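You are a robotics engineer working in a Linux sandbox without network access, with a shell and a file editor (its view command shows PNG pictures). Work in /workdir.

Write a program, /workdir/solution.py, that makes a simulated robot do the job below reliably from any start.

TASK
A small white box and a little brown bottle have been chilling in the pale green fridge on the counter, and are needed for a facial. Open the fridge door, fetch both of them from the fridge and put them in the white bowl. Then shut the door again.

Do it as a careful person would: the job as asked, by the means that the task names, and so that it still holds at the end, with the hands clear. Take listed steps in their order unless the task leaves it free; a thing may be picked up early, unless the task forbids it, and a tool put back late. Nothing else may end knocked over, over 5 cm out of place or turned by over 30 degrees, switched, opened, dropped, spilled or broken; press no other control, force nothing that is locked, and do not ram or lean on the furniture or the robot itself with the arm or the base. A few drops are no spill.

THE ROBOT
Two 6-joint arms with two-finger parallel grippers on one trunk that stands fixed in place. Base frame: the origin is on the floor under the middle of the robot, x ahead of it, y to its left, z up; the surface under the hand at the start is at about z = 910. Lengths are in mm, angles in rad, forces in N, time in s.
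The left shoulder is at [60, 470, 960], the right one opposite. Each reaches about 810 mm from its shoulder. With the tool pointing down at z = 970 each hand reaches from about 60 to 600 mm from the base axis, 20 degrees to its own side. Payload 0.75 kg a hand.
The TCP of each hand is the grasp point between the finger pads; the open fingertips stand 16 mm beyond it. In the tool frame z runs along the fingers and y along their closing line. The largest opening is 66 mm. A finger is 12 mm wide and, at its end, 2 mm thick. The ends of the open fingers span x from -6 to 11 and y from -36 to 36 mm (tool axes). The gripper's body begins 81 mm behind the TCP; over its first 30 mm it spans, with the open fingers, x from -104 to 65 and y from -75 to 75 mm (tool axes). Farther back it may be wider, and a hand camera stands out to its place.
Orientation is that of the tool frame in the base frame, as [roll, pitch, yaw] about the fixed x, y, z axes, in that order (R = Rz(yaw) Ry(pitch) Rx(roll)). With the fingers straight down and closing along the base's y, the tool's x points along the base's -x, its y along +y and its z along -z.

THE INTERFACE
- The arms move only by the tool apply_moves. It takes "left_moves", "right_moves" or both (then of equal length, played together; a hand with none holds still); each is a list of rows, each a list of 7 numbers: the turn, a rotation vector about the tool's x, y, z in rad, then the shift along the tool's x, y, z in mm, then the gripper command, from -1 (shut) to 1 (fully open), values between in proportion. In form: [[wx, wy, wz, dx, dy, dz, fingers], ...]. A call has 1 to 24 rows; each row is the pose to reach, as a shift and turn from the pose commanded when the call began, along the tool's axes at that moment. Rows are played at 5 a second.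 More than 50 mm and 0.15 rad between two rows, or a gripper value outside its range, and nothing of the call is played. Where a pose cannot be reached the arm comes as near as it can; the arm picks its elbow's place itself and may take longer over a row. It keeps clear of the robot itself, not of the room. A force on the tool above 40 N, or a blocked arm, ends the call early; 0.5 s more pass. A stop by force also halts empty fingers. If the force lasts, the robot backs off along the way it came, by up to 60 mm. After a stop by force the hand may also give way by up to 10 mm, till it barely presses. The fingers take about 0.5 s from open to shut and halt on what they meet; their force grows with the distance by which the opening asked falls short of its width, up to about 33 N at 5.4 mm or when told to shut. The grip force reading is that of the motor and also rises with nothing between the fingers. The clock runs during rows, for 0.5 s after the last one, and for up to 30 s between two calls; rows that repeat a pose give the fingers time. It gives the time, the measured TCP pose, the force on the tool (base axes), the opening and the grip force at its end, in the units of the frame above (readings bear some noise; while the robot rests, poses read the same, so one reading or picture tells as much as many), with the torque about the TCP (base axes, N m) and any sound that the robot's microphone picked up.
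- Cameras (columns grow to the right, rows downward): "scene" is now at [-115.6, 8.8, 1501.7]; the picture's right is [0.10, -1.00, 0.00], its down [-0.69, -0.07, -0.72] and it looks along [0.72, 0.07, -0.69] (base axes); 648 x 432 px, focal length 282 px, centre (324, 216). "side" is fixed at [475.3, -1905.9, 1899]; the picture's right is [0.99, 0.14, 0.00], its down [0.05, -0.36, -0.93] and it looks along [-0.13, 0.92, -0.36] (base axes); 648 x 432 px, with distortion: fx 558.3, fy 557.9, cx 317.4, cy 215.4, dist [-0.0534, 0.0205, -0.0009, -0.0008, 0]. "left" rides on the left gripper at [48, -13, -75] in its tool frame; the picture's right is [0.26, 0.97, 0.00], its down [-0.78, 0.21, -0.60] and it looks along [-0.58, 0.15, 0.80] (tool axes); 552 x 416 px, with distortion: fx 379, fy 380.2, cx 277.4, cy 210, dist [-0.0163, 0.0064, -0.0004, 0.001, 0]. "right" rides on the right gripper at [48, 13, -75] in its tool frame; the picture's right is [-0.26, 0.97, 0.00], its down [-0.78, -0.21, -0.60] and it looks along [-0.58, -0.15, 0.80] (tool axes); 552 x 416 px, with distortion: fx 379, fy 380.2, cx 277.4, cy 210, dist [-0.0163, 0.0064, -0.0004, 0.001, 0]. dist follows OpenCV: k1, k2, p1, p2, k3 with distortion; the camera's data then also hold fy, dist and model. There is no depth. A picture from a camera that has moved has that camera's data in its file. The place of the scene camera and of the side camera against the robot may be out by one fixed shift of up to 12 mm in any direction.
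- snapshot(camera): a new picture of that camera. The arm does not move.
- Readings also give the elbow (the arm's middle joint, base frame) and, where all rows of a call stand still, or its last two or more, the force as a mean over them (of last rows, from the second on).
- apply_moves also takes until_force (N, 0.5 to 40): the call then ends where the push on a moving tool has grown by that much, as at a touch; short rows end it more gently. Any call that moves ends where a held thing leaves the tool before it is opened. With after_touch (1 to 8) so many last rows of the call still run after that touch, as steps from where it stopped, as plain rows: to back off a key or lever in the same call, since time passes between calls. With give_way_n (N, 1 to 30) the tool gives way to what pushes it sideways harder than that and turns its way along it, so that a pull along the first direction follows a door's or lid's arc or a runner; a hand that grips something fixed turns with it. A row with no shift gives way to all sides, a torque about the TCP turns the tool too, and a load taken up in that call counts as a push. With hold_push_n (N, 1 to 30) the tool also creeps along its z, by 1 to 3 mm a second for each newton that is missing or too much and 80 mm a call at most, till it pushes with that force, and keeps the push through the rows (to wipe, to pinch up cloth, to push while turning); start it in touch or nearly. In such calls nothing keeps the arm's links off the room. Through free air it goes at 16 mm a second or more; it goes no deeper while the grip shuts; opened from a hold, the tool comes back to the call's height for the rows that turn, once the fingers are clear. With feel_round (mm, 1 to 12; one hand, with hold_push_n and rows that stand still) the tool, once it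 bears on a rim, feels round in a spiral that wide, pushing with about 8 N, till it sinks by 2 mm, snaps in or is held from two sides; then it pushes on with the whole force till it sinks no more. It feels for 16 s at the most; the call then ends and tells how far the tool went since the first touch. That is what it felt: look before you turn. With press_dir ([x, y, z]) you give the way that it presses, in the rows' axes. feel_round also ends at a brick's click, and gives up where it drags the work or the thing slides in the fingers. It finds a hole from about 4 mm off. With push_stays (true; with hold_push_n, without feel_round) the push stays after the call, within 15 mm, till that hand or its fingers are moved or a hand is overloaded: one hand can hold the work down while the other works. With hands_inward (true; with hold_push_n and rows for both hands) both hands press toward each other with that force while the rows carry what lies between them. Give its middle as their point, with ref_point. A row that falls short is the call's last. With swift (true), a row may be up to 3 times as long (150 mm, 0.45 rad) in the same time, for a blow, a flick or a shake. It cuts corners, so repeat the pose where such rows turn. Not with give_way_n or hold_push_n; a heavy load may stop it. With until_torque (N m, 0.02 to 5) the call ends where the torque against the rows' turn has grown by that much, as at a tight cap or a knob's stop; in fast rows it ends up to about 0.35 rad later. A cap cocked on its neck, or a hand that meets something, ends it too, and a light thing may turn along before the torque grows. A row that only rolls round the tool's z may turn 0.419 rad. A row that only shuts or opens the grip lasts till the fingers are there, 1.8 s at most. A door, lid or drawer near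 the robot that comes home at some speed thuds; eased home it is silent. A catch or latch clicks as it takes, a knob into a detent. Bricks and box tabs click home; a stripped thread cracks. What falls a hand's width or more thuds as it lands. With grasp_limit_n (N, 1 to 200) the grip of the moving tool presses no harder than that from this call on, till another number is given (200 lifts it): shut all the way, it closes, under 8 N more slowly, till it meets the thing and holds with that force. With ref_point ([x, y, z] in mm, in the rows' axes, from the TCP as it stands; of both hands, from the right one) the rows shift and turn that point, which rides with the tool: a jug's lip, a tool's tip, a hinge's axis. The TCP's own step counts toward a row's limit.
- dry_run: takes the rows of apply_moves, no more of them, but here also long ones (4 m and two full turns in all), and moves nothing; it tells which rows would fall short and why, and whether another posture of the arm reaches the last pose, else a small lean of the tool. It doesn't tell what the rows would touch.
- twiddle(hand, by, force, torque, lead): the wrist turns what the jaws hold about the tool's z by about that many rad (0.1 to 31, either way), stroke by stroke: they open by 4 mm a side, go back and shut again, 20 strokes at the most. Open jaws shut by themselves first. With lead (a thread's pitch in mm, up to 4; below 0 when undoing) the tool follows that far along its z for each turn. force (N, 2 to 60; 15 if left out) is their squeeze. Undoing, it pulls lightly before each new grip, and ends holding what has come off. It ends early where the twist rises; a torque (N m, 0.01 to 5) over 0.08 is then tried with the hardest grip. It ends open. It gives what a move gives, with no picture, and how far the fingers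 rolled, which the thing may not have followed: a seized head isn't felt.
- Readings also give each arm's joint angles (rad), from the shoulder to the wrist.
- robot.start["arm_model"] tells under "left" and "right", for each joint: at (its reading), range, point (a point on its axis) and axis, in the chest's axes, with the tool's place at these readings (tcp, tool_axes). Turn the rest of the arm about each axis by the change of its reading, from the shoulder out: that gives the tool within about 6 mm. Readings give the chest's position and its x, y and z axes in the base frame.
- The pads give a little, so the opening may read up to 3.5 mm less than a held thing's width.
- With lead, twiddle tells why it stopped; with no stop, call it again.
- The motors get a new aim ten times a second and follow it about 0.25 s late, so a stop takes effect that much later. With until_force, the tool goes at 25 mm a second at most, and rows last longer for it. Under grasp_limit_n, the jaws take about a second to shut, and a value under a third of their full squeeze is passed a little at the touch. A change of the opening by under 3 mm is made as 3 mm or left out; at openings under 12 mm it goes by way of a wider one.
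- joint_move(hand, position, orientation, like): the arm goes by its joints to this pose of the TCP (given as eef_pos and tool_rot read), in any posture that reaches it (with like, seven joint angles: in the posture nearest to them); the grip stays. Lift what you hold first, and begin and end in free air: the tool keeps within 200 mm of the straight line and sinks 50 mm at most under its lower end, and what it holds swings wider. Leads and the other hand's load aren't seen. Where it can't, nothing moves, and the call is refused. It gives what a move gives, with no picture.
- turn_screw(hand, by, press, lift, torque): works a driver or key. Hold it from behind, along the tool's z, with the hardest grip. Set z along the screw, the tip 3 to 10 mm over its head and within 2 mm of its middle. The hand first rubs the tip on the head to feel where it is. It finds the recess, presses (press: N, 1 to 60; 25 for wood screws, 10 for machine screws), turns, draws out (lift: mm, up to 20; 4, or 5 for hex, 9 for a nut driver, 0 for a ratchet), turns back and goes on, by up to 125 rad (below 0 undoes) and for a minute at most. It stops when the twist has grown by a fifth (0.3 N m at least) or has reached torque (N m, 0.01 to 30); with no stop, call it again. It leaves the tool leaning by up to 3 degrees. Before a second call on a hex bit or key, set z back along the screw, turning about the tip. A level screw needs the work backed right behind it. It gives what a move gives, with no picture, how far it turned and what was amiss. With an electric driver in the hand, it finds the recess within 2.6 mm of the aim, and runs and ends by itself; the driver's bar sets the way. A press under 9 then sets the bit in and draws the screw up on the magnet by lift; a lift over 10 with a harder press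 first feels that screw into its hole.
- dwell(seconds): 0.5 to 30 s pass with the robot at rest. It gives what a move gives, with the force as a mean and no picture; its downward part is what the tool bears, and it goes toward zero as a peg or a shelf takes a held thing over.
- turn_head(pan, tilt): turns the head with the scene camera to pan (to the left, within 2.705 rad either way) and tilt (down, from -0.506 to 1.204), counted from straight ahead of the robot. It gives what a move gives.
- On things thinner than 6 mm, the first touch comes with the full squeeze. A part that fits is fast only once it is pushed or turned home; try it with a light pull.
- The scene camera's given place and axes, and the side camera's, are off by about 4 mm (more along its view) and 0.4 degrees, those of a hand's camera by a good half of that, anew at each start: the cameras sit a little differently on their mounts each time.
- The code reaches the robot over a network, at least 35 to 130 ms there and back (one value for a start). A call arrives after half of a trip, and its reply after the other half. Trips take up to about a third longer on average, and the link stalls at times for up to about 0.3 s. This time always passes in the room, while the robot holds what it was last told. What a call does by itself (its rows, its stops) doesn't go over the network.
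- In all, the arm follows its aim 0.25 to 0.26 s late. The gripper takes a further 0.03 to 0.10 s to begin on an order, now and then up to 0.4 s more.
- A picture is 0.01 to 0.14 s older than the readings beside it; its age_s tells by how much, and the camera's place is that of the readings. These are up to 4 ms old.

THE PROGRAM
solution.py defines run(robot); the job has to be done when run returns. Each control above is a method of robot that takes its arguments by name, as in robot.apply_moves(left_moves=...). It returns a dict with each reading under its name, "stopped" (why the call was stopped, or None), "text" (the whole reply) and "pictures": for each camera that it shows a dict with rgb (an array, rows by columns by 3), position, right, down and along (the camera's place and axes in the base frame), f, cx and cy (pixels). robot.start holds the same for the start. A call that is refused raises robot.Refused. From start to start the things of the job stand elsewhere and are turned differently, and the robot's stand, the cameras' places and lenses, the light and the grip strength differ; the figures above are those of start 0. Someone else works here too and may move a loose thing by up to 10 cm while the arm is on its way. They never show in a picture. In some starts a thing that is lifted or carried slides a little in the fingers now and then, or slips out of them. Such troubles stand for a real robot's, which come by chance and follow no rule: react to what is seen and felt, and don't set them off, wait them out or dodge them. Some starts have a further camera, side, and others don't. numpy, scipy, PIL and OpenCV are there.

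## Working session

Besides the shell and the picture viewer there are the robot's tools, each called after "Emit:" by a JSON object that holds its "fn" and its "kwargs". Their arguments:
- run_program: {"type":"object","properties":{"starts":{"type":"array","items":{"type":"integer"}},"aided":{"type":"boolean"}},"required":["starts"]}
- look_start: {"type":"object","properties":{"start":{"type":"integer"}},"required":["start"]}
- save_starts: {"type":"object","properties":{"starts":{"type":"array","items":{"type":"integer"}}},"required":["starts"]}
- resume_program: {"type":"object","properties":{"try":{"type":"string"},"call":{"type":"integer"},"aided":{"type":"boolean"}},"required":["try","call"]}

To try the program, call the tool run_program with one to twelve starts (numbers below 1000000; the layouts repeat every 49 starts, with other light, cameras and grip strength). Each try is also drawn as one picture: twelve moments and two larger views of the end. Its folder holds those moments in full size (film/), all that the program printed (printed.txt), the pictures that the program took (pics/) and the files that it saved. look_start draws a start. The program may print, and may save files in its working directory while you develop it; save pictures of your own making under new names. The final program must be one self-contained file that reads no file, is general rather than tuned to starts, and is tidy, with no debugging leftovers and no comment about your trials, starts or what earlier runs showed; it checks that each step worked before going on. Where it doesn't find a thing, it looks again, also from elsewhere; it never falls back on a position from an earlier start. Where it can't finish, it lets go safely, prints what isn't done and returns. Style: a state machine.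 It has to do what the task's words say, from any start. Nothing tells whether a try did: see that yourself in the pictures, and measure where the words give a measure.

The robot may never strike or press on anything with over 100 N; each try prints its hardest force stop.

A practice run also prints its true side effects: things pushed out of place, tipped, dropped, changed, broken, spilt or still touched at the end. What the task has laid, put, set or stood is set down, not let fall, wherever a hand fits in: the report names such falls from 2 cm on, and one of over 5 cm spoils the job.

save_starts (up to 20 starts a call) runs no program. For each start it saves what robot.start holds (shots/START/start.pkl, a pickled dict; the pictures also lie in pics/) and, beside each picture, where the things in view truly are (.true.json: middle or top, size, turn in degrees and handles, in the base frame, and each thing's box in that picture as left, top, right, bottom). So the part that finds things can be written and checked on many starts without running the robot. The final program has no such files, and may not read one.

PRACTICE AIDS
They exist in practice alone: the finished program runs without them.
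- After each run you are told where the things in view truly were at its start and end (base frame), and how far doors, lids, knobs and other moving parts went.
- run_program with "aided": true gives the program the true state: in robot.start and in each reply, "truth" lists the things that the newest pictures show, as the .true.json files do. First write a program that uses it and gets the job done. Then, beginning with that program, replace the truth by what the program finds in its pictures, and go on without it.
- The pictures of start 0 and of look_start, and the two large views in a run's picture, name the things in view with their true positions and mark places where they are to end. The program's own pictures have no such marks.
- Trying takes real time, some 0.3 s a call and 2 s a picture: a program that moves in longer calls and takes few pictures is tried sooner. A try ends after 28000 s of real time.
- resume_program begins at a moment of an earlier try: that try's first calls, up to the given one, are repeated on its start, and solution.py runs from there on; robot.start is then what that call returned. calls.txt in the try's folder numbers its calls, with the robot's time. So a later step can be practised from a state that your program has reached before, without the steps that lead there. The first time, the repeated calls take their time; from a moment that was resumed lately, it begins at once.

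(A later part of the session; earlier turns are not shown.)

```bash
cd /workdir && sh mk.sh && cat mk.sh rep.py sh.py pk.py ed.py x4.py && ls runs | tail -12
```

```text
cat src/a_head.py src/b_vision.py src/c_arm.py src/d_job.py src/z_dev.py > solution.py
import sys,glob,re
for d in sorted(glob.glob('runs/'+sys.argv[1]+'_start*'),key=lambda x:int(x.split('start')[1])):
    L=open(d+'/log.txt').read()
    g=lambda p:re.findall(p,L)
    j=lambda x:','.join(x)
    last=lambda n:(g(n+r' \[(-?\d+), (-?\d+), (\d+)\] \S+ (\d*)') or [('0','0','0','')])[-1]
    b=last('bowl');off=lambda n:'%s(%d,%d,%s,t%s)'%(n,int(last(n)[0])-int(b[0]),int(last(n)[1])-int(b[1]),last(n)[2],last(n)[3])
    print(d[14:],'far',j(g(r'handle far.*q(\S+)')),'k',len(g('advance'))-3,'slid',j(g(r'slid (\S+)')),
      'plan',j(g(r'plan \w+ merit (\S+)')),'itemq',min(g(r'item \[.*q(\S+)') or ['-']),'iw',j(g(r'pick.grip l .* w (\S+)')),'held',j(g(r'held .*q(\S+)')),'marks',j(g(r'marks \w+ (\d+)')),'shut',j(g(r'shut\? click (.*)')),
      off('bottle'),off('box'),'t',g(r' t(\d+) at')[-1],'trouble',g(r'!! (.*)'),'stops',len(g('STOP')))
import sys,re
run=sys.argv[1];lo=int(sys.argv[2]) if len(sys.argv)>2 else 0;hi=int(sys.argv[3]) if len(sys.argv)>3 else 9999;full=len(sys.argv)>4
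n=0;last={}
for l in open('runs/'+run+'/log.txt'):
    l=l.rstrip();m=re.match(r'(\d+) ',l)
    if m: n=int(m.group(1))
    if 'SNAP' in l:
        a,b=re.match(r'(.*SNAP \w+) ?(.*)',l).groups();out=[]
        for x in b.split('|'):
            x=x.strip()
            if x and last.get(x.split()[0])!=x: out.append(x);last[x.split()[0]]=x
        l=a+' '+' | '.join(out)
    elif m and not full:
        if 'settle' in l and 'STOP' not in l: continue
        l=re.sub(r' lead \[[^\]]*\]','',l);l=re.sub(r' q \[[^\]]*\]','',l);l=re.sub(r' gf [\d.]+','',l)
    l=re.sub(r'^(\d+) \S*?(\w+) ',r'\1 \2 ',l)
    if lo<=n<=hi: print(re.sub(r' +',' ',l).replace('[ ','[')[:260])
import pickle,sys,cv2,numpy as np
def load(run):
    out=[]
    with open('runs/'+run+'/log.pkl','rb') as f:
        while True:
            try: out.append(pickle.load(f))
            except EOFError: return out
if __name__=='__main__':
    ims=[]
    for a in sys.argv[1:]:
        run,ns=a.split(':'); L=load(run)
        for n in ns.split(','):
            tag,cam,d=next(x for x in L if x[2]['n']==int(n))
            im=cv2.resize(np.asarray(d['pictures'][cam]['rgb'])[:,:,::-1].copy(),(460,330),interpolation=cv2.INTER_AREA)
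            cv2.putText(im,run[4:]+' '+n,(4,16),0,0.5,(0,0,255),1); ims.append(im)
    while len(ims)%3: ims.append(ims[0]*0)
    cv2.imwrite('m.png',np.vstack([np.hstack(ims[i:i+3]) for i in range(0,len(ims),3)]))

def sub(path,a,b,cnt=1):
    s=open(path).read(); assert s.count(a)>=1,(path,a); assert cnt!=1 or s.count(a)==1,(path,a,s.count(a)); open(path,'w').write(s.replace(a,b))
def between(path,a,b,new):
    s=open(path).read(); i=s.index(a); j=s.index(b,i) if b else len(s); open(path,'w').write(s[:i]+new+s[j:])
A='src/a_head.py';B='src/b_vision.py';C='src/c_arm.py';D='src/d_job.py'

class Job(Job):
    def carry(self, poses, step):
        seed = int(abs(self.robot.start['left_eef_pos'][0] * 10 + self.robot.start['right_eef_pos'][1] * 10))
        name, where = SCEN[seed % len(SCEN)]
        for pose in poses:
            key = (self.item.name, self.tries[self.item.name])
            self.cnt = getattr(self, 'cnt', Counter()); self.cnt[key] += 1
            k, frac = where
            if key == (name, 1) and self.cnt[key] == k:
                arm = self.left
                log('   INJECT drop', name, where)
                mid = arm.goal + (pose[0] - arm.goal) * frac
                arm.try_follow([(mid, arm.goal_rot)], step=step)
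                if name == 'bottle':
                    arm.try_follow([(mid, turn(arm.goal_rot[:, 1], 14 if seed % 3 else -14) @ arm.goal_rot @ spin(12 * (seed % 5 - 2)))], step=step)
                arm.try_follow([(mid + unit(pose[0] - mid + 1e-3) * 40, arm.goal_rot)], step=step, opening=60)
                arm.try_follow([(arm.goal + UP * 25 - flat(arm.goal_rot[:, 2]) * 25, arm.goal_rot)]); arm.grip(0)
            _Job.carry(self, [pose], step)
SCEN = [(n, w) for n in ('bottle', 'box') for w in ((2, 0.8), (3, 0.5), (3, 0.9), (5, 0.4))]
027_start115
027_start117
027_start118
027_start124
027_start127
027_start138
027_start142
027_start146
028_start106
028_start108
028_start115
028_start118
```

Emit:
{"fn": "run_program", "kwargs": {"starts": [118,106,115,124,138,146,127,142], "aided": true}}

```text
start 118: the program ran to its end; ended at 123 s after 112 calls; force stops 1, the hardest at 40 N; side effects: none; picture: runs/029_start118/film.png
truly, at the start (base frame, mm): skincare fridge door middle [513.0, 1.0, 1070.0], turned to 0.0 degrees (shut 0.0, open 115.0); manicure soak bowl middle [365.0, 318.0, 938.0], turned -35.0 degrees; cooling globe middle [450.0, 460.0, 972.0], turned 90.0 degrees; jade roller middle [600.0, 283.0, 918.0], turned 180.0 degrees; jade roller stone middle [600.0, 345.0, 921.0], turned to 1.6 degrees (shut 0.0, open 360.0); skincare fridge middle [670.0, 0.0, 1065.0], turned -90.0 degrees; cooling globe middle [570.0, 460.0, 972.0], turned 90.0 degrees
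truly, at the end (base frame, mm): skincare fridge door middle [537.0, -74.0, 1070.0], turned to 0.0 degrees (shut 0.0, open 115.0); manicure soak bowl middle [365.0, 318.0, 938.0], turned -35.0 degrees; cooling globe middle [450.0, 460.0, 972.0], turned 90.0 degrees; coconut oil bottle middle [480.0, 560.0, 979.0], turned -90.0 degrees; almond oil bottle middle [480.0, 660.0, 979.0], turned -90.0 degrees; cooling globe middle [570.0, 460.0, 972.0], turned 90.0 degrees; jade roller stone middle [600.0, 345.0, 921.0], turned to 1.6 degrees (shut 0.0, open 360.0)
truly, parts that move: skincare fridge door turns from 0 (shut) to 115 (open) degrees: 0 at the start, 0 to 11.4 on the way, 0 at the end; jade roller stone turns from 0 (shut) to 360 (open) degrees: 1.6 at the start, 1.6 to 1.6 on the way, 1.6 at the end
open_door: the door has not come along
open_door: the left arm was stopped: stopped in row 3 (left hand): the force on the tool passed its limit at 40 N (the readings are from after the stop); the commanded pose is now the measured one
open_door: the handle is not between the fingers
open_door: the handle is not between the fingers
Not done: the bottle is not in the bowl; the box is not in the bowl; the door may not be shut

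start 106: the program ran to its end; ended at 156 s after 141 calls; force stops 0; side effects: none; picture: runs/029_start106/film.png
truly, at the start (base frame, mm): skincare fridge door middle [563.0, 51.0, 1070.0], turned to 0.0 degrees (shut 0.0, open 115.0); manicure soak bowl middle [520.0, 339.0, 938.0], turned 76.0 degrees
truly, at the end (base frame, mm): skincare fridge door middle [562.0, 51.0, 1070.0], turned to 0.0 degrees (shut 0.0, open 115.0); manicure soak bowl middle [520.0, 339.0, 938.0], turned 76.0 degrees; cooling globe middle [500.0, 510.0, 972.0], turned 90.0 degrees; coconut oil bottle middle [530.0, 610.0, 979.0], turned -90.0 degrees; almond oil bottle middle [530.0, 710.0, 979.0], turned -90.0 degrees; cooling globe middle [620.0, 510.0, 972.0], turned 90.0 degrees
truly, parts that move: skincare fridge door turns from 0 (shut) to 115 (open) degrees: 0 at the start, 0 to 23.5 on the way, 0 at the end; jade roller stone turns from 0 (shut) to 360 (open) degrees: 1.6 at the start, 1.6 to 1.6 on the way, 1.6 at the end; massage oil warmer power switch turns from -10 (shut) to 10 (open) degrees: -10 at the start, -10 to -10 on the way, -10 at the end
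open_door: the door has not come along
open_door: the door has not come along
open_door: the door has not come along
open_door: the door has not come along
Not done: the bottle is not in the bowl; the box is not in the bowl

start 115: the program ran to its end; ended at 170 s after 145 calls; force stops 0; side effects: none; picture: runs/029_start115/film.png
truly, at the start (base frame, mm): skincare fridge door middle [563.0, 1.0, 1070.0], turned to 0.0 degrees (shut 0.0, open 115.0); manicure soak bowl middle [404.0, 213.0, 938.0], turned 94.0 degrees; skincare fridge power switch middle [630.0, -139.0, 960.0], turned to -10.0 degrees (shut -10.0, open 10.0)
truly, at the end (base frame, mm): skincare fridge door middle [562.0, 1.0, 1070.0], turned to 0.0 degrees (shut 0.0, open 115.0); manicure soak bowl middle [404.0, 213.0, 938.0], turned 94.0 degrees; cooling globe middle [500.0, 460.0, 972.0], turned 90.0 degrees; coconut oil bottle middle [530.0, 560.0, 979.0], turned -90.0 degrees; almond oil bottle middle [530.0, 660.0, 979.0], turned -90.0 degrees; cooling globe middle [620.0, 460.0, 972.0], turned 90.0 degrees
truly, parts that move: skincare fridge door turns from 0 (shut) to 115 (open) degrees: 0 at the start, 0 to 17.2 on the way, 0 at the end; skincare fridge power switch turns from -10 (shut) to 10 (open) degrees: -10 at the start, -10 to -10 on the way, -10 at the end; jade roller stone turns from 0 (shut) to 360 (open) degrees: 1.6 at the start, 1.6 to 1.6 on the way, 1.6 at the end; massage oil warmer power switch turns from -10 (shut) to 10 (open) degrees: -10 at the start, -10 to -10 on the way, -10 at the end
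open_door: the door has not come along
open_door: the door has not come along
open_door: the door has not come along
open_door: the door has not come along
Not done: the bottle is not in the bowl; the box is not in the bowl

start 124: the program ran to its end; ended at 129 s after 112 calls; force stops 0; side effects: none; picture: runs/029_start124/film.png
truly, at the start (base frame, mm): skincare fridge door middle [563.0, 51.0, 1070.0], turned to 0.0 degrees (shut 0.0, open 115.0); manicure soak bowl middle [487.0, 214.0, 938.0], turned 103.0 degrees; cooling globe middle [500.0, 510.0, 972.0], turned 90.0 degrees
truly, at the end (base frame, mm): skincare fridge door middle [563.0, 51.0, 1070.0], turned to 0.0 degrees (shut 0.0, open 115.0); manicure soak bowl middle [476.0, 250.0, 938.0], turned 108.0 degrees; cooling globe middle [500.0, 510.0, 972.0], turned 90.0 degrees; coconut oil bottle middle [530.0, 610.0, 979.0], turned -90.0 degrees; almond oil bottle middle [530.0, 710.0, 979.0], turned -90.0 degrees; cooling globe middle [620.0, 510.0, 972.0], turned 90.0 degrees
truly, parts that move: skincare fridge door turns from 0 (shut) to 115 (open) degrees: 0 at the start, 0 to 0 on the way, 0 at the end; jade roller stone turns from 0 (shut) to 360 (open) degrees: 1.6 at the start, 1.6 to 1.6 on the way, 1.6 at the end; skincare fridge power switch turns from -10 (shut) to 10 (open) degrees: -10 at the start, -10 to -10 on the way, -10 at the end
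open_door: the handle is not between the fingers
open_door: the handle is not between the fingers
open_door: the handle is not between the fingers
open_door: the handle is not between the fingers
Not done: the bottle is not in the bowl; the box is not in the bowl

start 138: the program ran to its end; ended at 164 s after 149 calls; force stops 0; side effects: none; picture: runs/029_start138/film.png
truly, at the start (base frame, mm): skincare fridge door middle [563.0, 51.0, 1070.0], turned to 0.0 degrees (shut 0.0, open 115.0); manicure soak bowl middle [482.0, 227.0, 938.0], turned 106.0 degrees; cooling globe middle [500.0, 510.0, 972.0], turned 90.0 degrees
truly, at the end (base frame, mm): skincare fridge door middle [563.0, 51.0, 1070.0], turned to 0.0 degrees (shut 0.0, open 115.0); manicure soak bowl middle [477.0, 250.0, 938.0], turned 107.0 degrees; cooling globe middle [500.0, 510.0, 972.0], turned 90.0 degrees; coconut oil bottle middle [530.0, 610.0, 979.0], turned -90.0 degrees; almond oil bottle middle [530.0, 710.0, 979.0], turned -90.0 degrees; cooling globe middle [620.0, 510.0, 972.0], turned 90.0 degrees
truly, parts that move: skincare fridge door turns from 0 (shut) to 115 (open) degrees: 0 at the start, 0 to 19 on the way, 0 at the end; jade roller stone turns from 0 (shut) to 360 (open) degrees: 1.6 at the start, 1.6 to 1.6 on the way, 1.6 at the end
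open_door: the door has not come along
open_door: the door has not come along
open_door: the door has not come along
open_door: the door has not come along
Not done: the bottle is not in the bowl; the box is not in the bowl

start 146: the program ran to its end; ended at 184 s after 160 calls; force stops 0; side effects: none; picture: runs/029_start146/film.png
truly, at the start (base frame, mm): skincare fridge door middle [563.0, 51.0, 1070.0], turned to 0.0 degrees (shut 0.0, open 115.0); manicure soak bowl middle [463.0, 212.0, 938.0], turned -107.0 degrees
truly, at the end (base frame, mm): skincare fridge door middle [563.0, 52.0, 1070.0], turned to 0.0 degrees (shut 0.0, open 115.0); manicure soak bowl middle [443.0, 242.0, 938.0], turned -113.0 degrees; cooling globe middle [500.0, 510.0, 972.0], turned 90.0 degrees; coconut oil bottle middle [530.0, 610.0, 979.0], turned -90.0 degrees; almond oil bottle middle [530.0, 710.0, 979.0], turned -90.0 degrees; cooling globe middle [620.0, 510.0, 972.0], turned 90.0 degrees
truly, parts that move: skincare fridge door turns from 0 (shut) to 115 (open) degrees: 0 at the start, 0 to 20.4 on the way, 0 at the end; jade roller stone turns from 0 (shut) to 360 (open) degrees: 1.6 at the start, 1.6 to 1.6 on the way, 1.6 at the end; massage oil warmer power switch turns from -10 (shut) to 10 (open) degrees: -10 at the start, -10 to -10 on the way, -10 at the end
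open_door: the door has not come along
open_door: the door has not come along
open_door: the door has not come along
open_door: the door has not come along
Not done: the bottle is not in the bowl; the box is not in the bowl

start 127: the program ran to its end; ended at 155 s after 151 calls; force stops 1, the hardest at 40 N; side effects: none; picture: runs/029_start127/film.png
truly, at the start (base frame, mm): skincare fridge door middle [513.0, -99.0, 1070.0], turned to 0.0 degrees (shut 0.0, open 115.0); manicure soak bowl middle [405.0, 193.0, 938.0], turned -114.0 degrees; coconut oil bottle middle [480.0, 460.0, 979.0], turned -90.0 degrees; almond oil bottle middle [480.0, 560.0, 979.0], turned -90.0 degrees; cooling globe middle [450.0, 360.0, 972.0], turned 90.0 degrees; teal wax pot middle [450.0, 680.0, 954.0], turned 90.0 degrees; skincare fridge power switch middle [580.0, -239.0, 960.0], turned to -10.0 degrees (shut -10.0, open 10.0); cooling globe middle [570.0, 360.0, 972.0], turned 90.0 degrees; skincare fridge middle [670.0, -100.0, 1065.0], turned -90.0 degrees; massage oil warmer power switch middle [676.0, 505.0, 945.0], turned to -10.0 degrees (shut -10.0, open 10.0); jade roller stone middle [600.0, 245.0, 921.0], turned to 1.6 degrees (shut 0.0, open 360.0)
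truly, at the end (base frame, mm): skincare fridge door middle [544.0, -170.0, 1070.0], turned to 0.0 degrees (shut 0.0, open 115.0); manicure soak bowl middle [405.0, 193.0, 938.0], turned -114.0 degrees; coconut oil bottle middle [480.0, 460.0, 979.0], turned -90.0 degrees; cooling globe middle [450.0, 360.0, 972.0], turned 90.0 degrees; almond oil bottle middle [480.0, 560.0, 979.0], turned -90.0 degrees; teal wax pot middle [450.0, 680.0, 954.0], turned 90.0 degrees; cooling globe middle [570.0, 360.0, 972.0], turned 90.0 degrees
truly, parts that move: skincare fridge door turns from 0 (shut) to 115 (open) degrees: 0 at the start, 0 to 7.4 on the way, 0 at the end; skincare fridge power switch turns from -10 (shut) to 10 (open) degrees: -10 at the start, -10 to -10 on the way, -10 at the end; massage oil warmer power switch turns from -10 (shut) to 10 (open) degrees: -10 at the start, -10 to -10 on the way, -10 at the end; jade roller stone turns from 0 (shut) to 360 (open) degrees: 1.6 at the start, 1.6 to 1.6 on the way, 1.6 at the end
open_door: the door has not come along
open_door: the handle is not between the fingers
open_door: the handle is not between the fingers
regain_door: I can't see the door
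regain_door: I can't see the door
regain_door: I can't see the door
regain_door: I can't see the door
regain_door: I can't see the door
Not done: the bottle is not in the bowl; the box is not in the bowl; the door may not be shut

start 142: the program ran to its end; ended at 191 s after 169 calls; force stops 1, the hardest at 40 N; side effects: none; picture: runs/029_start142/film.png
truly, at the start (base frame, mm): skincare fridge door middle [513.0, -99.0, 1070.0], turned to 0.0 degrees (shut 0.0, open 115.0); manicure soak bowl middle [376.0, 141.0, 938.0], turned -4.0 degrees; coconut oil bottle middle [480.0, 460.0, 979.0], turned -90.0 degrees; almond oil bottle middle [480.0, 560.0, 979.0], turned -90.0 degrees; cooling globe middle [450.0, 360.0, 972.0], turned 90.0 degrees; teal wax pot middle [450.0, 680.0, 954.0], turned 90.0 degrees; cooling globe middle [570.0, 360.0, 972.0], turned 90.0 degrees; massage oil warmer power switch middle [676.0, 505.0, 945.0], turned to -10.0 degrees (shut -10.0, open 10.0); jade roller stone middle [600.0, 245.0, 921.0], turned to 1.6 degrees (shut 0.0, open 360.0)
truly, at the end (base frame, mm): skincare fridge door middle [539.0, -69.0, 1070.0], turned to 0.0 degrees (shut 0.0, open 115.0); manicure soak bowl middle [376.0, 141.0, 938.0], turned -4.0 degrees; coconut oil bottle middle [480.0, 460.0, 979.0], turned -90.0 degrees; cooling globe middle [450.0, 360.0, 972.0], turned 90.0 degrees; almond oil bottle middle [480.0, 560.0, 979.0], turned -90.0 degrees; teal wax pot middle [450.0, 680.0, 954.0], turned 90.0 degrees; cooling globe middle [570.0, 360.0, 972.0], turned 90.0 degrees
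truly, parts that move: skincare fridge door turns from 0 (shut) to 115 (open) degrees: 0 at the start, 0 to 12.1 on the way, 0 at the end; massage oil warmer power switch turns from -10 (shut) to 10 (open) degrees: -10 at the start, -10 to -10 on the way, -10 at the end; jade roller stone turns from 0 (shut) to 360 (open) degrees: 1.6 at the start, 1.6 to 1.6 on the way, 1.6 at the end
open_door: the door has not come along
open_door: the handle is not between the fingers
open_door: the door has not come along
open_door: the door has not come along
shut_door: the door has not clicked shut
shut_door: the door has not clicked shut
Not done: the bottle is not in the bowl; the box is not in the bowl; the door may not be shut
```

```bash
cd /workdir && python3 sh.py 029_start106 0 45; echo; python3 sh.py 029_start124 18 48
```

```text
== survey
1 travel l t2 at [260.3 450. 1203.6] err [0.3 0. 3.6] F [5.7 -1.6 12.6] w 66.0
2 travel r t3 at [260.9 -450.2 1202.3] err [0.9 -0.2 2.3] F [4.8 -1.1 7.7] w 66.0
4 overview SNAP scene door [563, 51, 1070] 0.0 | bowl [520, 339, 938] 76.0
 fridge [715.3 50. 910. ] -0.3 q0.81 s0.66
 see_bowl [518.8 338.6 910. ] q0.88 s0.68
5 joint_move l t7 at [280.7 297.7 1199.3] err [20.7 -152.3 -0.7] F [2.8 -7.3 7.5] w 66.0
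6 sight_bowl l t9 at [471.5 333.5 1065.6] err [-2.9 2. -4.4] F [-11.1 6. -2.2] w 66.0
7 overview SNAP scene fridge [720, 50, 1065] -90.0
 see_bowl [518.9 338.1 910. ] q0.86 s0.41
8 look SNAP left 
 spot_bowl [9.5 23.4 -6.8] [1. 2.3 0. ] q1.00
9 withdraw l t11 at [395.9 317.1 1130.2] err [2.1 -1.7 -9.8] F [2.4 0. -8.5] w 66.0
10 travel l t12 at [282.7 296.6 1194.6] err [2.7 -3.4 -5.4] F [0.9 -0.7 -8.9] w 66.0
== clear_way
 lack -79.5
== open_door
11 joint_move l t14 at [259.6 450.1 1200.4] err [-20.4 150.1 0.4] F [-5.2 -0.1 -12.6] w 66.0
 far look 230 leeway 55
12 sight_handle l t17 at [421.5 390.8 1074.4] err [-2.5 0.9 -0.6] F [-8.8 -3.3 -3. ] w 66.0
13 look SNAP left 
 handle far [3.5 2.8 23.8] q0.61
14 sight_handle l t20 at [476.9 248.4 1086.8] err [-2.8 1.8 -3. ] F [-12.3 3.5 -2.7] w 66.0
16 look SNAP left 
 handle near [5.3 6.8 6.2] q0.71 shift [6.6 4.7 5. ]
17 sight_handle l t22 at [500. 214.6 1082.4] err [-0.2 0.6 -2. ] F [-13. 5.3 -0.6] w 66.0
18 look SNAP left 
 handle near [7.7 5.5 22.9] q0.60 shift [7.8 5.4 15. ]
19 take_handle l t24 at [516. 184.8 1083.1] err [-0.5 0.3 -2.3] F [-12.7 6.8 -1.3] w 30.0
20 take_handle l t25 at [526.7 163.3 1075.7] err [-0.6 0.3 -3.3] F [-12.9 6.3 -0.9] w 30.0
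21 grip l t26 at [530.7 164.6 1076.2] err [3.4 1.6 -2.8] F [-8. 3.5 -0.1] w 10.8
 anchor [3.4 1.6 0. ] shift [11.1 7. 15. ] angle 0.0
22 overview SNAP scene door [562, 51, 1070] 0.0
 see_cabinet [696.9 50.5 910. ] -0.0 q0.70 s0.37
23 draw_steadily l t27 at [530.6 164.6 1076.3] err [1.6 -1.1 -2.7] F [3.4 -4.5 1.3] w 10.7
 advance 0.1 R 5.3 T 1.9 draw 2.0 swivel 0.0
24 draw_steadily l t28 at [530.5 164.8 1076.3] err [3.5 -2.2 -2.7] F [17.1 -11. 4.2] w 10.7
 advance 0.2 R 20.3 T -0.1 draw 4.4 swivel 0.0
25 draw_steadily l t29 at [530.5 164.8 1076.2] err [4.5 -1. -2.8] F [17.2 -7. 3.4] w 10.7
 advance 0.2 R 18.2 T -3.5 draw 4.6 swivel -0.2
26 draw_steadily l t30 at [530.5 164.8 1076.3] err [6. -0.2 -2.7] F [20.3 -11. 4.7] w 10.7
 advance 0.2 R 23.0 T -1.8 draw 5.4 swivel -0.3
27 draw_steadily l t30 at [530.5 164.9 1076.3] err [7. 1.1 -2.7] F [22.7 -9.4 4.3] w 10.7
 advance 0.2 R 24.2 T -4.5 draw 5.6 swivel -0.5
28 draw_steadily l t31 at [530.4 164.9 1076.3] err [8. 2.3 -2.7] F [25.7 -8.5 5.2] w 10.7
 advance 0.3 R 26.2 T -6.9 draw 5.8 swivel -0.6
29 draw_steadily l t32 at [530.4 164.9 1076.3] err [8.9 3.5 -2.7] F [25. -7.7 4.9] w 10.7
 advance 0.3 R 25.2 T -7.1 draw 6.0 swivel -0.8
30 draw_steadily l t33 at [530.3 164.9 1076.3] err [10.1 4.5 -2.7] F [26.3 -9.4 4.3] w 10.7
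 advance 0.4 R 27.2 T -6.4 draw 6.5 swivel -1.0
31 draw_steadily l t34 at [530. 165.1 1076.3] err [11.1 5.7 -2.7] F [23.9 -10. 1.9] w 10.7
 advance 0.7 R 25.5 T -4.6 draw 6.9 swivel -1.1
32 draw_steadily l t34 at [530. 165.2 1076.3] err [12.7 6.5 -2.7] F [31.8 -9.3 4.4] w 10.7
 advance 0.7 R 31.7 T -9.5 draw 7.9 swivel -1.3
33 draw_steadily l t35 at [529.9 165.1 1076.3] err [13.6 7.6 -2.7] F [30.7 -8.8 5.3] w 10.7
 advance 0.8 R 30.5 T -9.3 draw 8.0 swivel -1.4
34 draw_steadily l t36 at [529.8 165.2 1076.3] err [14.8 8.7 -2.7] F [32.5 -9.3 5.3] w 10.7
 advance 0.9 R 32.3 T -9.9 draw 8.6 swivel -1.6
35 draw_steadily l t37 at [529.8 165.1 1076.3] err [15.8 9.7 -2.7] F [27.3 -8.1 2.1] w 10.7
 advance 0.9 R 27.3 T -8.1 draw 8.8 swivel -1.7
36 draw_steadily l t38 at [529.5 165.2 1076.3] err [17.3 10.4 -2.7] F [34.6 -8.3 4.4] w 10.7
 advance 1.2 R 33.5 T -11.9 draw 9.9 swivel -1.9
37 draw_steadily l t38 at [529.5 164.9 1076.2] err [18.1 11.4 -2.8] F [36.6 -8.6 4.6] w 10.7
 advance 1.2 R 35.4 T -12.7 draw 9.8 swivel -2.1
38 draw_steadily l t39 at [529.5 164.9 1076.4] err [18.6 13. -2.6] F [31.9 -8.4 5.5] w 10.7
 advance 1.2 R 31.3 T -10.3 draw 9.3 swivel -2.2
39 draw_steadily l t40 at [529.4 164.9 1076.3] err [19.7 14. -2.7] F [33.1 -7.2 4.9] w 10.7
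 advance 1.3 R 31.7 T -12.0 draw 9.7 swivel -2.4
40 draw_steadily l t41 at [528.9 164.9 1076.3] err [20.3 15.1 -2.7] F [25.7 -5.2 2.8] w 10.7
 advance 1.8 R 24.4 T -9.6 draw 9.9 swivel -2.5
41 draw_steadily l t42 at [520.2 161.4 1075.7] err [12.8 10.7 -3.3] F [13.8 2.6 3.2] w 9.3
 advance 10.5 R 10.2 T -9.7 draw 11.4 swivel -2.5
42 draw_steadily l t42 at [516.5 160.6 1075.9] err [11.2 8.5 -3.1] F [13.1 1.4 4.3] w 9.2
 advance 14.2 R 10.2 T -8.3 draw 13.9 swivel -2.5
43 draw_steadily l t43 at [515.5 159.6 1075. ] err [8.3 7.3 -4. ] F [12.4 3.3 3.8] w 9.3
44 draw_steadily l t44 at [508.9 158.1 1074.6] err [5.8 1.4 -4.4] F [13.7 -2.8 3.9] w 9.1
45 unlatch l t45 at [501. 156.2 1074.4] err [3.3 -2.6 -4.6] F [14.3 -6.7 2.7] w 9.1

18 overview SNAP scene bowl [473, 247, 942] 102.0 6
 see_bowl [476.2 259.1 910. ] q0.89 s0.55
19 clear_way l t25 at [468.6 287.7 1075.4] err [1.5 1.4 -10.2] F [-11.9 5.9 -10. ] w 0.0
20 travel l t27 at [266.4 448.1 1201.3] err [6.4 -1.9 1.3] F [7.9 -2.3 9.1] w 66.0
21 overview SNAP scene bowl [475, 247, 938] 105.0
 see_bowl [476.3 256.6 910. ] q1.00 s0.70
 lack 2.3
22 travel l t28 at [265.7 448.4 1201.2] err [5.7 -1.6 1.2] F [7.1 -2.7 8.4] w 66.0
23 clear_way l t30 at [386.7 218. 1064.7] err [-1.8 2.5 -2.4] F [-12.6 10.3 -6.8] w 66.0
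24 look SNAP left 
 spot_bowl [-7.1 -3.6 -0.3] [-2.6 0.6 -0. ] q0.98
25 clear_way l t32 at [459.2 294.2 1063.7] err [-1.1 0.2 -2. ] F [-16.9 8.7 -9.6] w 0.0
26 clear_way l t34 at [459.9 293.6 968.5] err [-0.4 -0.4 2.8] F [2.7 -1.2 6.9] w 0.0
28 clear_way l t36 at [459.3 296.4 964. ] err [-0.1 -1.8 -1.7] F [6.5 -4.6 7.1] w 0.0
29 overview SNAP scene 
 see_bowl [475. 255.3 910. ] q1.00 s0.56
30 clear_way l t37 at [457.8 301.9 958.3] err [-0.5 -1.4 -7.4] F [10.4 -7. 4. ] w 0.0
31 overview SNAP scene bowl [474, 250, 943] 105.0 7
 see_bowl [476.1 262.7 910. ] q0.82 s0.56
32 clear_way l t38 at [461.3 290.4 1079.6] err [-0.2 1.8 -6.1] F [-15.7 8.7 -8.6] w 0.0
33 travel l t40 at [265.4 448.2 1199.5] err [5.4 -1.8 -0.5] F [7.4 -2. 7.7] w 65.8
34 overview SNAP scene bowl [476, 250, 938] 108.0
 see_bowl [477.5 259.4 910. ] q1.00 s0.70
 lack -0.3
== open_door
35 travel l t41 at [264.6 448.8 1199.6] err [4.6 -1.2 -0.4] F [8.2 -2.4 7.9] w 65.8
 far look 230 leeway 52
36 sight_handle l t44 at [414. 371.3 1074.4] err [-1.1 1.2 -0.6] F [-6.8 -3.4 -1.2] w 65.8
37 look SNAP left 
 handle far [-0.4 40.8 17. ] q0.48
38 sight_handle l t47 at [473.5 292.5 1087. ] err [-3. 1.2 -2.8] F [-13.1 2.4 -2.3] w 65.8
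40 look SNAP left 
 handle near [-8. 32.5 -11.2] q0.62 shift [-9.8 36. -9. ]
41 sight_handle l t49 at [484.3 252.3 1069.6] err [-0.6 0.3 -0.9] F [-13.1 3.7 -1.3] w 65.8
42 look SNAP left 
 handle near [-5.2 23.5 -28.2] q0.58 shift [-12. 34.7 -15. ]
43 take_handle l t50 at [497.9 220.8 1054. ] err [-0.2 0.1 -1.4] F [-9. 5. 0.] w 29.8
44 take_handle l t51 at [508.1 200.6 1047.4] err [-1.1 1.4 -1.6] F [-13.5 6. 0. ] w 29.8
45 grip l t52 at [509.4 199.5 1047.7] err [0.2 0.3 -1.3] F [-13.7 4.6 0.2] w 0.0
!! open_door: the handle is not between the fingers
== regain_door
46 relax l t53 at [509.5 199.5 1047.7] err [0.1 0. -1.3] F [0.1 0.1 2.6] w 0.0
47 grip l t55 at [509.4 199.5 1047.6] err [0. 0. -1.4] F [1. -0.6 2. ] w 32.0
48 leave_handle l t57 at [474.8 276.6 1128.5] err [5.1 -0.2 -13.8] F [0.6 -1.5 -8.3] w 32.0
```

View /workdir/runs/029_start106/film.png

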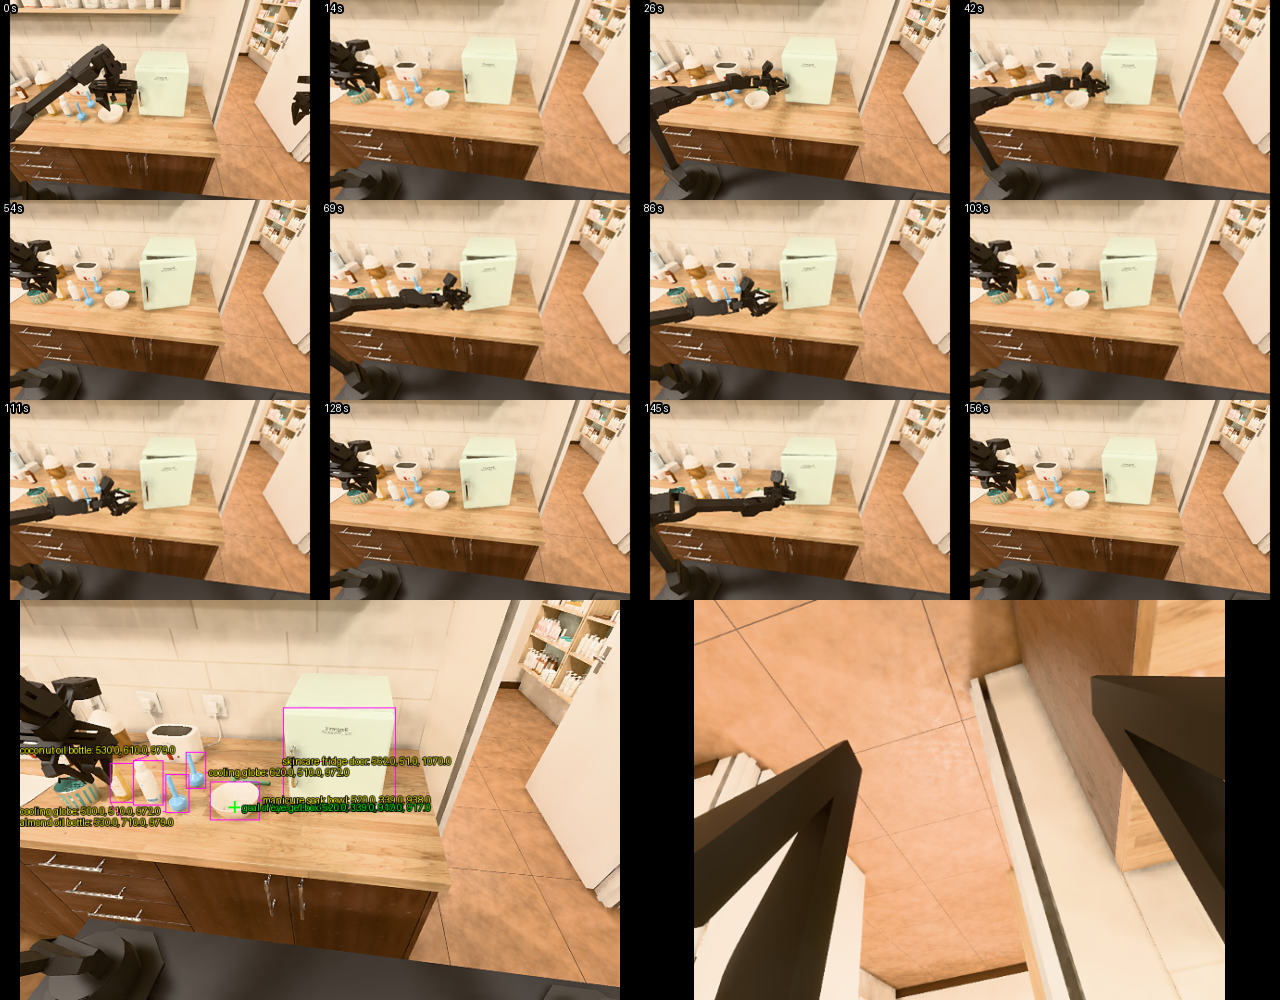

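```bash
cd /workdir && python3 sh.py 029_start106 45 85; python3 sh.py 029_start118 26 70 | grep -v advance | cut -c1-200
```

```text
45 unlatch l t45 at [501. 156.2 1074.4] err [3.3 -2.6 -4.6] F [14.3 -6.7 2.7] w 9.1
46 overview SNAP scene door [544, 51, 1070] 7.7
 see_cabinet [697.3 50.5 910. ] 0.0 q0.70 s0.37
 see_bowl [517.6 338.4 910. ] q0.94 s0.45
 slid 0.4 came 29.7
47 swing l t47 at [446.4 134.6 1074.7] err [24.8 9.7 -4.3] F [20.1 -2.4 0.3] w 9.3
48 relax l t48 at [464.1 142.8 1074.9] err [17.7 8.2 -4.1] F [-9.3 4.4 -0.3] w 9.1
49 grip l t49 at [467. 145.5 1075.5] err [20.6 10.9 -3.5] F [-7.1 5.8 0.1] w 32.1
50 leave_handle l t52 at [407.5 200.1 1160.3] err [32.1 15.3 -12. ] F [-0.9 -2.1 -7.9] w 32.1
51 joint_move l t54 at [262.8 448.6 1197.4] err [-112.6 263.8 25.1] F [0.6 -1. -9. ] w 32.1
52 overview SNAP scene door [523, 49, 1070] 16.9
 see_door [545.5 -82. 909.9] 17.3 q0.85 free [546.7 -82.2 910. ] 17.6 q0.84
 see_bowl [518.6 338.6 910. ] q0.90 s0.68
!! open_door: the door has not come along
== regain_door
53 travel l t55 at [262.1 449.6 1197.7] err [2.1 -0.4 -2.3] F [-0.4 1.3 -9.6] w 66.0
54 travel r t56 at [259.8 -449.6 1203.8] err [-0.2 0.4 3.8] F [2.5 0.1 0. ] w 66.0
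55 overview SNAP scene 
 see_door [545.5 -82. 909.9] 17.4 q0.85 free [546.5 -82.2 910. ] 17.5 q0.85
 see_bowl [518.6 338.5 910. ] q0.90 s0.68
== clear_way
 lack -79.9
== open_door
56 travel l t57 at [262.1 449.6 1198.2] err [2.1 -0.4 -1.8] F [0.2 1. -7.5] w 66.0
 far look 230 leeway 24
57 sight_handle l t60 at [295.2 313.6 1079.1] err [-0.8 0.6 4.1] F [-1.2 1.5 6.7] w 66.0
58 look SNAP left bottle [600, 95, 1005] 90.0
 handle far [4.4 -8.4 -7. ] q0.81
59 sight_handle l t63 at [384.8 202.6 1086.1] err [-0.4 3.2 -3.7] F [-9.3 8.9 -2.2] w 66.0
61 look SNAP left 
 handle near [15.6 -3. 6.4] q0.85 shift [11.2 0.5 5.1]
62 sight_handle l t65 at [417.7 179.4 1083.4] err [-1.4 -1.3 -1.2] F [-10.3 6. -0.2] w 66.0
63 look SNAP left 
 handle near [17.2 -1.4 6.9] q0.84 shift [12.6 2.3 5.5]
64 take_handle l t66 at [443.8 158.9 1074. ] err [-0.3 0.6 -2. ] F [-10. 7.2 -1.5] w 30.0
65 take_handle l t68 at [459.8 142.1 1066.8] err [-1.2 1.1 -2.7] F [-9.2 8.7 0.7] w 30.0
66 grip l t69 at [460.1 141.5 1066.7] err [-0.9 0.5 -2.8] F [-10.2 7.9 0.7] w 9.7
 anchor [-0.7 0.7 0. ] shift [11.7 2.7 5.5] angle 17.6
67 swing l t70 at [449. 136.6 1066.7] err [26.8 16. -2.8] F [10.6 4.4 1.2] w 9.3
68 relax l t72 at [468.3 144.9 1067.2] err [19.3 8.3 -2.3] F [-10.5 3.9 0.1] w 9.1
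69 grip l t73 at [471.2 148. 1067.3] err [22.2 11.4 -2.2] F [-7.7 4.2 0.2] w 32.1
70 leave_handle l t75 at [411.1 203.1 1151.5] err [33.1 16.3 -11.3] F [-0.2 -3.5 -6. ] w 32.1
71 joint_move l t78 at [263.1 448.8 1197.4] err [-114.9 262. 34.6] F [1.4 -0.8 -8.9] w 32.1
72 overview SNAP scene door [525, 49, 1070] 16.0
 see_door [545.4 -82. 909.9] 16.3 q0.84 free [546.6 -82.2 910. ] 16.6 q0.84
 see_bowl [518.5 338.4 910. ] q0.90 s0.68
!! open_door: the door has not come along
== regain_door
73 travel l t79 at [262.1 449.7 1198.8] err [2.1 -0.3 -1.2] F [-1.8 -2.2 -9.3] w 66.0
74 travel r t80 at [259.3 -449.8 1203.9] err [-0.7 0.2 3.9] F [2.6 -0.6 0.9] w 66.0
75 overview SNAP scene 
 see_door [545.5 -82. 909.9] 16.4 q0.84 free [546.5 -82.3 910. ] 16.5 q0.84
 see_bowl [518.4 338.5 910. ] q0.90 s0.68
== clear_way
 lack -79.9
== open_door
76 travel l t81 at [262. 449.7 1199.3] err [2. -0.3 -0.7] F [-1. -0.9 -7.7] w 66.0
 far look 230 leeway 25
77 sight_handle l t83 at [302.7 313.9 1079. ] err [-0.5 0.8 4. ] F [-0.3 2.2 8. ] w 66.0
78 look SNAP left 
 handle far [4.2 -9.1 -5.6] q0.82
79 sight_handle l t86 at [387.9 203.6 1087. ] err [-2.1 2.1 -2.8] F [-7.8 8.7 -3.3] w 66.0
81 look SNAP left 
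 handle near [14.6 -3.1 6.1] q0.84 shift [11.3 -0.4 4.9]
82 sight_handle l t88 at [422.3 181.6 1081.7] err [-1.3 -0.5 -2.7] F [-10.6 5.6 -0.1] w 66.0
84 look SNAP left 
 handle near [16.3 -1.8 6.8] q0.87 shift [12.6 1.2 5.4]
85 take_handle l t91 at [450.4 160.9 1074.4] err [2.2 1.8 -1.4] F [-9.3 7.3 0.1] w 30.0
26 draw_steadily l t28 at [472.5 112.1 1062.5] err [7.3 1.3 -1.1] F [16.8 -8.5 0.7] w 9.0
27 draw_steadily l t29 at [472.4 112.1 1062.6] err [9.3 2.2 -1. ] F [20.9 -11.3 2.7] w 9.0
28 draw_steadily l t30 at [472.3 112.2 1062.5] err [10.8 3.5 -1.1] F [20. -11.6 1.5] w 9.0
29 draw_steadily l t31 at [472. 112.2 1062.6] err [12.5 4.6 -1. ] F [30.5 -14. 2.7] w 9.0
30 draw_steadily l t32 at [472. 112.2 1062.4] err [13.4 6.5 -1.2] F [25.9 -12.2 2.4] w 9.0
31 draw_steadily l t33 at [471.9 112.1 1062.4] err [14.9 7.7 -1.2] F [27.8 -11.3 2.5] w 9.0
32 draw_steadily l t33 at [471.9 112.1 1062.3] err [16.7 8.9 -1.3] F [26.2 -10.9 1. ] w 9.0
33 draw_steadily l t34 at [471.7 112. 1062.4] err [18.6 9.6 -1.2] F [34.7 -13. 2.8] w 9.0
34 draw_steadily l t35 at [469.3 111.5 1062.4] err [17.3 10.9 -1.2] F [24. -6.3 1.5] w 9.0
35 draw_steadily l t36 at [462.1 110.2 1062.2] err [11.4 8.3 -1.4] F [13.1 -0.4 1.3] w 8.7
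36 draw_steadily l t37 at [459.3 109.4 1062.4] err [10.4 5.8 -1.2] F [12.2 -2.2 1.9] w 9.0
37 draw_steadily l t37 at [459. 109.6 1061.9] err [10. 8.1 -1.7] F [11.8 2.1 1. ] w 8.7
38 draw_steadily l t38 at [452.4 109.2 1061. ] err [7. 4.4 -2.6] F [11.5 -1.3 0.6] w 8.7
39 unlatch l t39 at [446.4 108.3 1060. ] err [6.1 2.2 -3.6] F [13.2 -4.6 1.1] w 8.7
40 overview SNAP scene door [499, 1, 1070] 6.1
 see_cabinet [711.9 2.8 910. ] -1.7 q0.11 s0.03
 see_bowl [362. 328.6 910. ] q0.96 s0.70
 slid 15.2 came 26.8
41 swing l t41 at [417.7 99.4 1055.7] err [53.4 27.6 -7.9] F [7.4 -3.7 -0.1] w 8.4
42 relax l t43 at [464.3 111.6 1057.8] err [46.6 12.2 -5.8] F [-10.5 6.3 -0.3] w 8.4
43 grip l t44 at [466.1 112.9 1059.2] err [48.4 13.5 -4.4] F [-7.7 5.7 -0.3] w 32.5 heard: click
44 leave_handle l t46 at [412.1 175.6 1144.4] err [65.6 26.4 -12.5] F [-0.5 -2.6 -6.6] w 32.5
45 joint_move l t49 at [264.2 448.6 1196.8] err [-82.3 299.4 39.9] F [2.3 -1.8 -7.5] w 32.5
46 overview SNAP scene door [513, 1, 1070] 0.0
 see_door [493.6 -123.6 909.9] 0.1 q0.70 free [493.1 -123.5 910. ] -0.1 q0.70
 see_bowl [361.9 328.7 910. ] q0.96 s0.70
!! open_door: the door has not come along
== regain_door
47 travel l t50 at [263.4 449.8 1197.4] err [3.4 -0.2 -2.6] F [-0.6 -1.4 -9.7] w 66.1
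48 travel r t51 at [259.8 -449.4 1203.7] err [-0.2 0.6 3.7] F [1. -0.3 1.1] w 66.1
49 overview SNAP scene 
 see_door [493.6 -123.6 909.9] 0.0 q0.70 free [493.2 -123.5 910. ] -0.1 q0.70
 see_bowl [362. 328.7 910. ] q0.96 s0.70
== clear_way
 lack -130.4
== open_door
50 travel l t52 at [263.4 449.9 1197.9] err [3.4 -0.1 -2.1] F [0.5 -2.4 -8. ] w 66.1
 far look 230 leeway 44
51 sight_handle l t55 at [366. 320.3 1080.5] err [-0.9 -0.1 5.5] F [0.2 0. 5.9] w 66.1
52 look SNAP left 
 handle far [21.3 -15.2 -7. ] q0.53
53 sight_handle l t58 at [443.5 186.3 1086.5] err [-1. 0.4 -3.3] F [-9.4 2.9 0.4] w 66.1
55 look SNAP left 
 handle near [13.3 -7.6 3.6] q0.49 shift [18.6 -16.8 2.9]
56 sight_handle l t60 at [459.6 153.2 1080.1] err [0.2 3.3 -2.3] F [-11.2 8. -1.3] w 66.1
58 look SNAP left 
 handle near [17.6 -16. 4.6] q0.47 shift [18.2 -17. 3.7]
59 take_handle l t63 at [480.9 133.6 1079.6] err [6.5 14. 5.5] F [4.6 -2.1 0.8] w 30.0 STOP stopped in row 3 (left hand): the force on the tool passed its limit at 40 N (the readings are from after th
!! open_door: the left arm was stopped: stopped in row 3 (left hand): the force on the tool passed its limit at 40 N (the readings are from after the stop); the commanded pose is now the measured one
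== regain_door
60 joint_move l t65 at [263.7 447.9 1196.4] err [-216.5 311.3 125.3] F [1.6 -1.4 -9.1] w 30.0
61 travel r t66 at [259.6 -449.5 1203.8] err [-0.4 0.5 3.8] F [-0.2 0.2 -0.3] w 66.1
62 overview SNAP scene door [512, -13, 1070] 0.0 | fridge [669, -6, 1065] -87.0
 see_door [491.9 -129.1 909.8] -5.3 q0.38 free [497.6 -137.8 910. ] 2.3 q0.72
 see_cabinet [716. -23.4 910. ] 1.9 q0.36 s0.12
 see_bowl [362. 328.6 910. ] q0.96 s0.70
== clear_way
 lack -145.2
== open_door
63 travel l t67 at [263.5 449.1 1197.4] err [3.5 -0.9 -2.6] F [2.6 -2.8 -3.5] w 66.1
 far look 230 leeway 39
64 sight_handle l t70 at [381.7 291.9 1078.3] err [-1.5 -0.2 3.3] F [1. 0.8 6.8] w 66.1
65 look SNAP left 
 handle far [15.3 -28.7 -11.7] q0.51
66 sight_handle l t73 at [438.5 159.9 1086.2] err [-4.1 1.8 -3.6] F [-11.3 7. -1.7] w 66.1
68 look SNAP left 
 handle near [13.4 -24.2 0.6] q0.37 shift [15.3 -28.7 0. ]
69 sight_handle l t75 at [459.9 125.6 1079.8] err [-0.3 1.9 0.3] F [-15.2 13.8 -0.5] w 65.8
70 look SNAP left door [512, -13, 1070] -0.0
 handle near [16.8 -33. 20.9] q0.30 shift [15.3 -28.7 0. ]
```

```bash
cd /workdir && python3 sh.py 029_start106 43 51 full | cut -c1-220; python3 sh.py 029_start118 38 44 full | cut -c1-220; grep -n "^47\|^ *47" runs/029_start106/calls.txt | cut -c1-600; ls runs/029_start106
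```

```text
43 draw_steadily l t43 at [515.5 159.6 1075. ] err [8.3 7.3 -4. ] lead [0. 0. 6.4] F [12.4 3.3 3.8] w 9.3 gf 23.0 q [0.38, 0.17, 0.0, 1.79, 1.63, 0.63, -1.84]
44 draw_steadily l t44 at [508.9 158.1 1074.6] err [5.8 1.4 -4.4] lead [0. 0. 6.4] F [13.7 -2.8 3.9] w 9.1 gf 22.9 q [0.41, 0.14, 0.0, 1.83, 1.67, 0.58, -1.87]
45 unlatch l t45 at [501. 156.2 1074.4] err [3.3 -2.6 -4.6] lead [0. 0. 6.4] F [14.3 -6.7 2.7] w 9.1 gf 23.4 q [0.44, 0.12, 0.0, 1.87, 1.74, 0.52, -1.92]
46 overview SNAP scene door [544, 51, 1070] 7.7
 see_cabinet [697.3 50.5 910. ] 0.0 q0.70 s0.37
 see_bowl [517.6 338.4 910. ] q0.94 s0.45
 slid 0.4 came 29.7
47 swing l t47 at [446.4 134.6 1074.7] err [24.8 9.7 -4.3] lead [0. 0. 6.4] F [20.1 -2.4 0.3] w 9.3 gf 22.9 q [0.71, -0.03, 0.0, 2.05, 3.04, 0.17, -3.03]
48 relax l t48 at [464.1 142.8 1074.9] err [17.7 8.2 -4.1] lead [0. 0. 6.4] F [-9.3 4.4 -0.3] w 9.1 gf 22.3 q [0.65, -0.0, 0.0, 2.02, 2.68, 0.17, -2.7]
49 grip l t49 at [467. 145.5 1075.5] err [20.6 10.9 -3.5] lead [0. 0. 6.4] F [-7.1 5.8 0.1] w 32.1 gf 0.0 q [0.64, -0.0, 0.0, 2.02, 2.68, 0.17, -2.7]
50 leave_handle l t52 at [407.5 200.1 1160.3] err [32.1 15.3 -12. ] lead [0. 0. 6.4] F [-0.9 -2.1 -7.9] w 32.1 gf 0.0 q [0.61, -0.35, 0.0, 2.07, 0.65, 0.2, -0.66]
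51 joint_move l t54 at [262.8 448.6 1197.4] err [-112.6 263.8 25.1] lead [0. 0. 4.] F [0.6 -1. -9. ] w 32.1 gf 0.1 q [0.14, -0.55, 0.0, 1.62, -0.03, 1.83, 0.12]
38 draw_steadily l t38 at [452.4 109.2 1061. ] err [7. 4.4 -2.6] lead [0. 0. 8.3] F [11.5 -1.3 0.6] w 8.7 gf 21.7 q [0.61, 0.08, 0.0, 1.96, 1.96, 0.41, -2.13]
39 unlatch l t39 at [446.4 108.3 1060. ] err [6.1 2.2 -3.6] lead [0. 0. 8.3] F [13.2 -4.6 1.1] w 8.7 gf 21.7 q [0.64, 0.06, 0.0, 1.99, 2.09, 0.35, -2.23]
40 overview SNAP scene door [499, 1, 1070] 6.1
 see_cabinet [711.9 2.8 910. ] -1.7 q0.11 s0.03
 see_bowl [362. 328.6 910. ] q0.96 s0.70
 slid 15.2 came 26.8
41 swing l t41 at [417.7 99.4 1055.7] err [53.4 27.6 -7.9] lead [0. 0. 8.3] F [7.4 -3.7 -0.1] w 8.4 gf 21.8 q [0.8, 0.01, 0.0, 2.07, 3.06, 0.21, -3.08]
42 relax l t43 at [464.3 111.6 1057.8] err [46.6 12.2 -5.8] lead [0. 0. 8.3] F [-10.5 6.3 -0.3] w 8.4 gf 21.8 q [0.67, 0.08, 0.0, 1.96, 2.41, 0.24, -2.49]
43 grip l t44 at [466.1 112.9 1059.2] err [48.4 13.5 -4.4] lead [0. 0. 8.3] F [-7.7 5.7 -0.3] w 32.5 gf 0.1 q [0.66, 0.08, 0.0, 1.96, 2.41, 0.25, -2.47] heard: click
44 leave_handle l t46 at [412.1 175.6 1144.4] err [65.6 26.4 -12.5] lead [0. 0. 8.3] F [-0.5 -2.6 -6.6] w 32.5 gf 0.2 q [0.6, -0.27, 0.0, 2.04, 1.11, 0.24, -1.15]
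47:47 46.6 s apply_moves
calls.txt
film
film.png
log.pkl
log.txt
pics
printed.txt
solution.py
```

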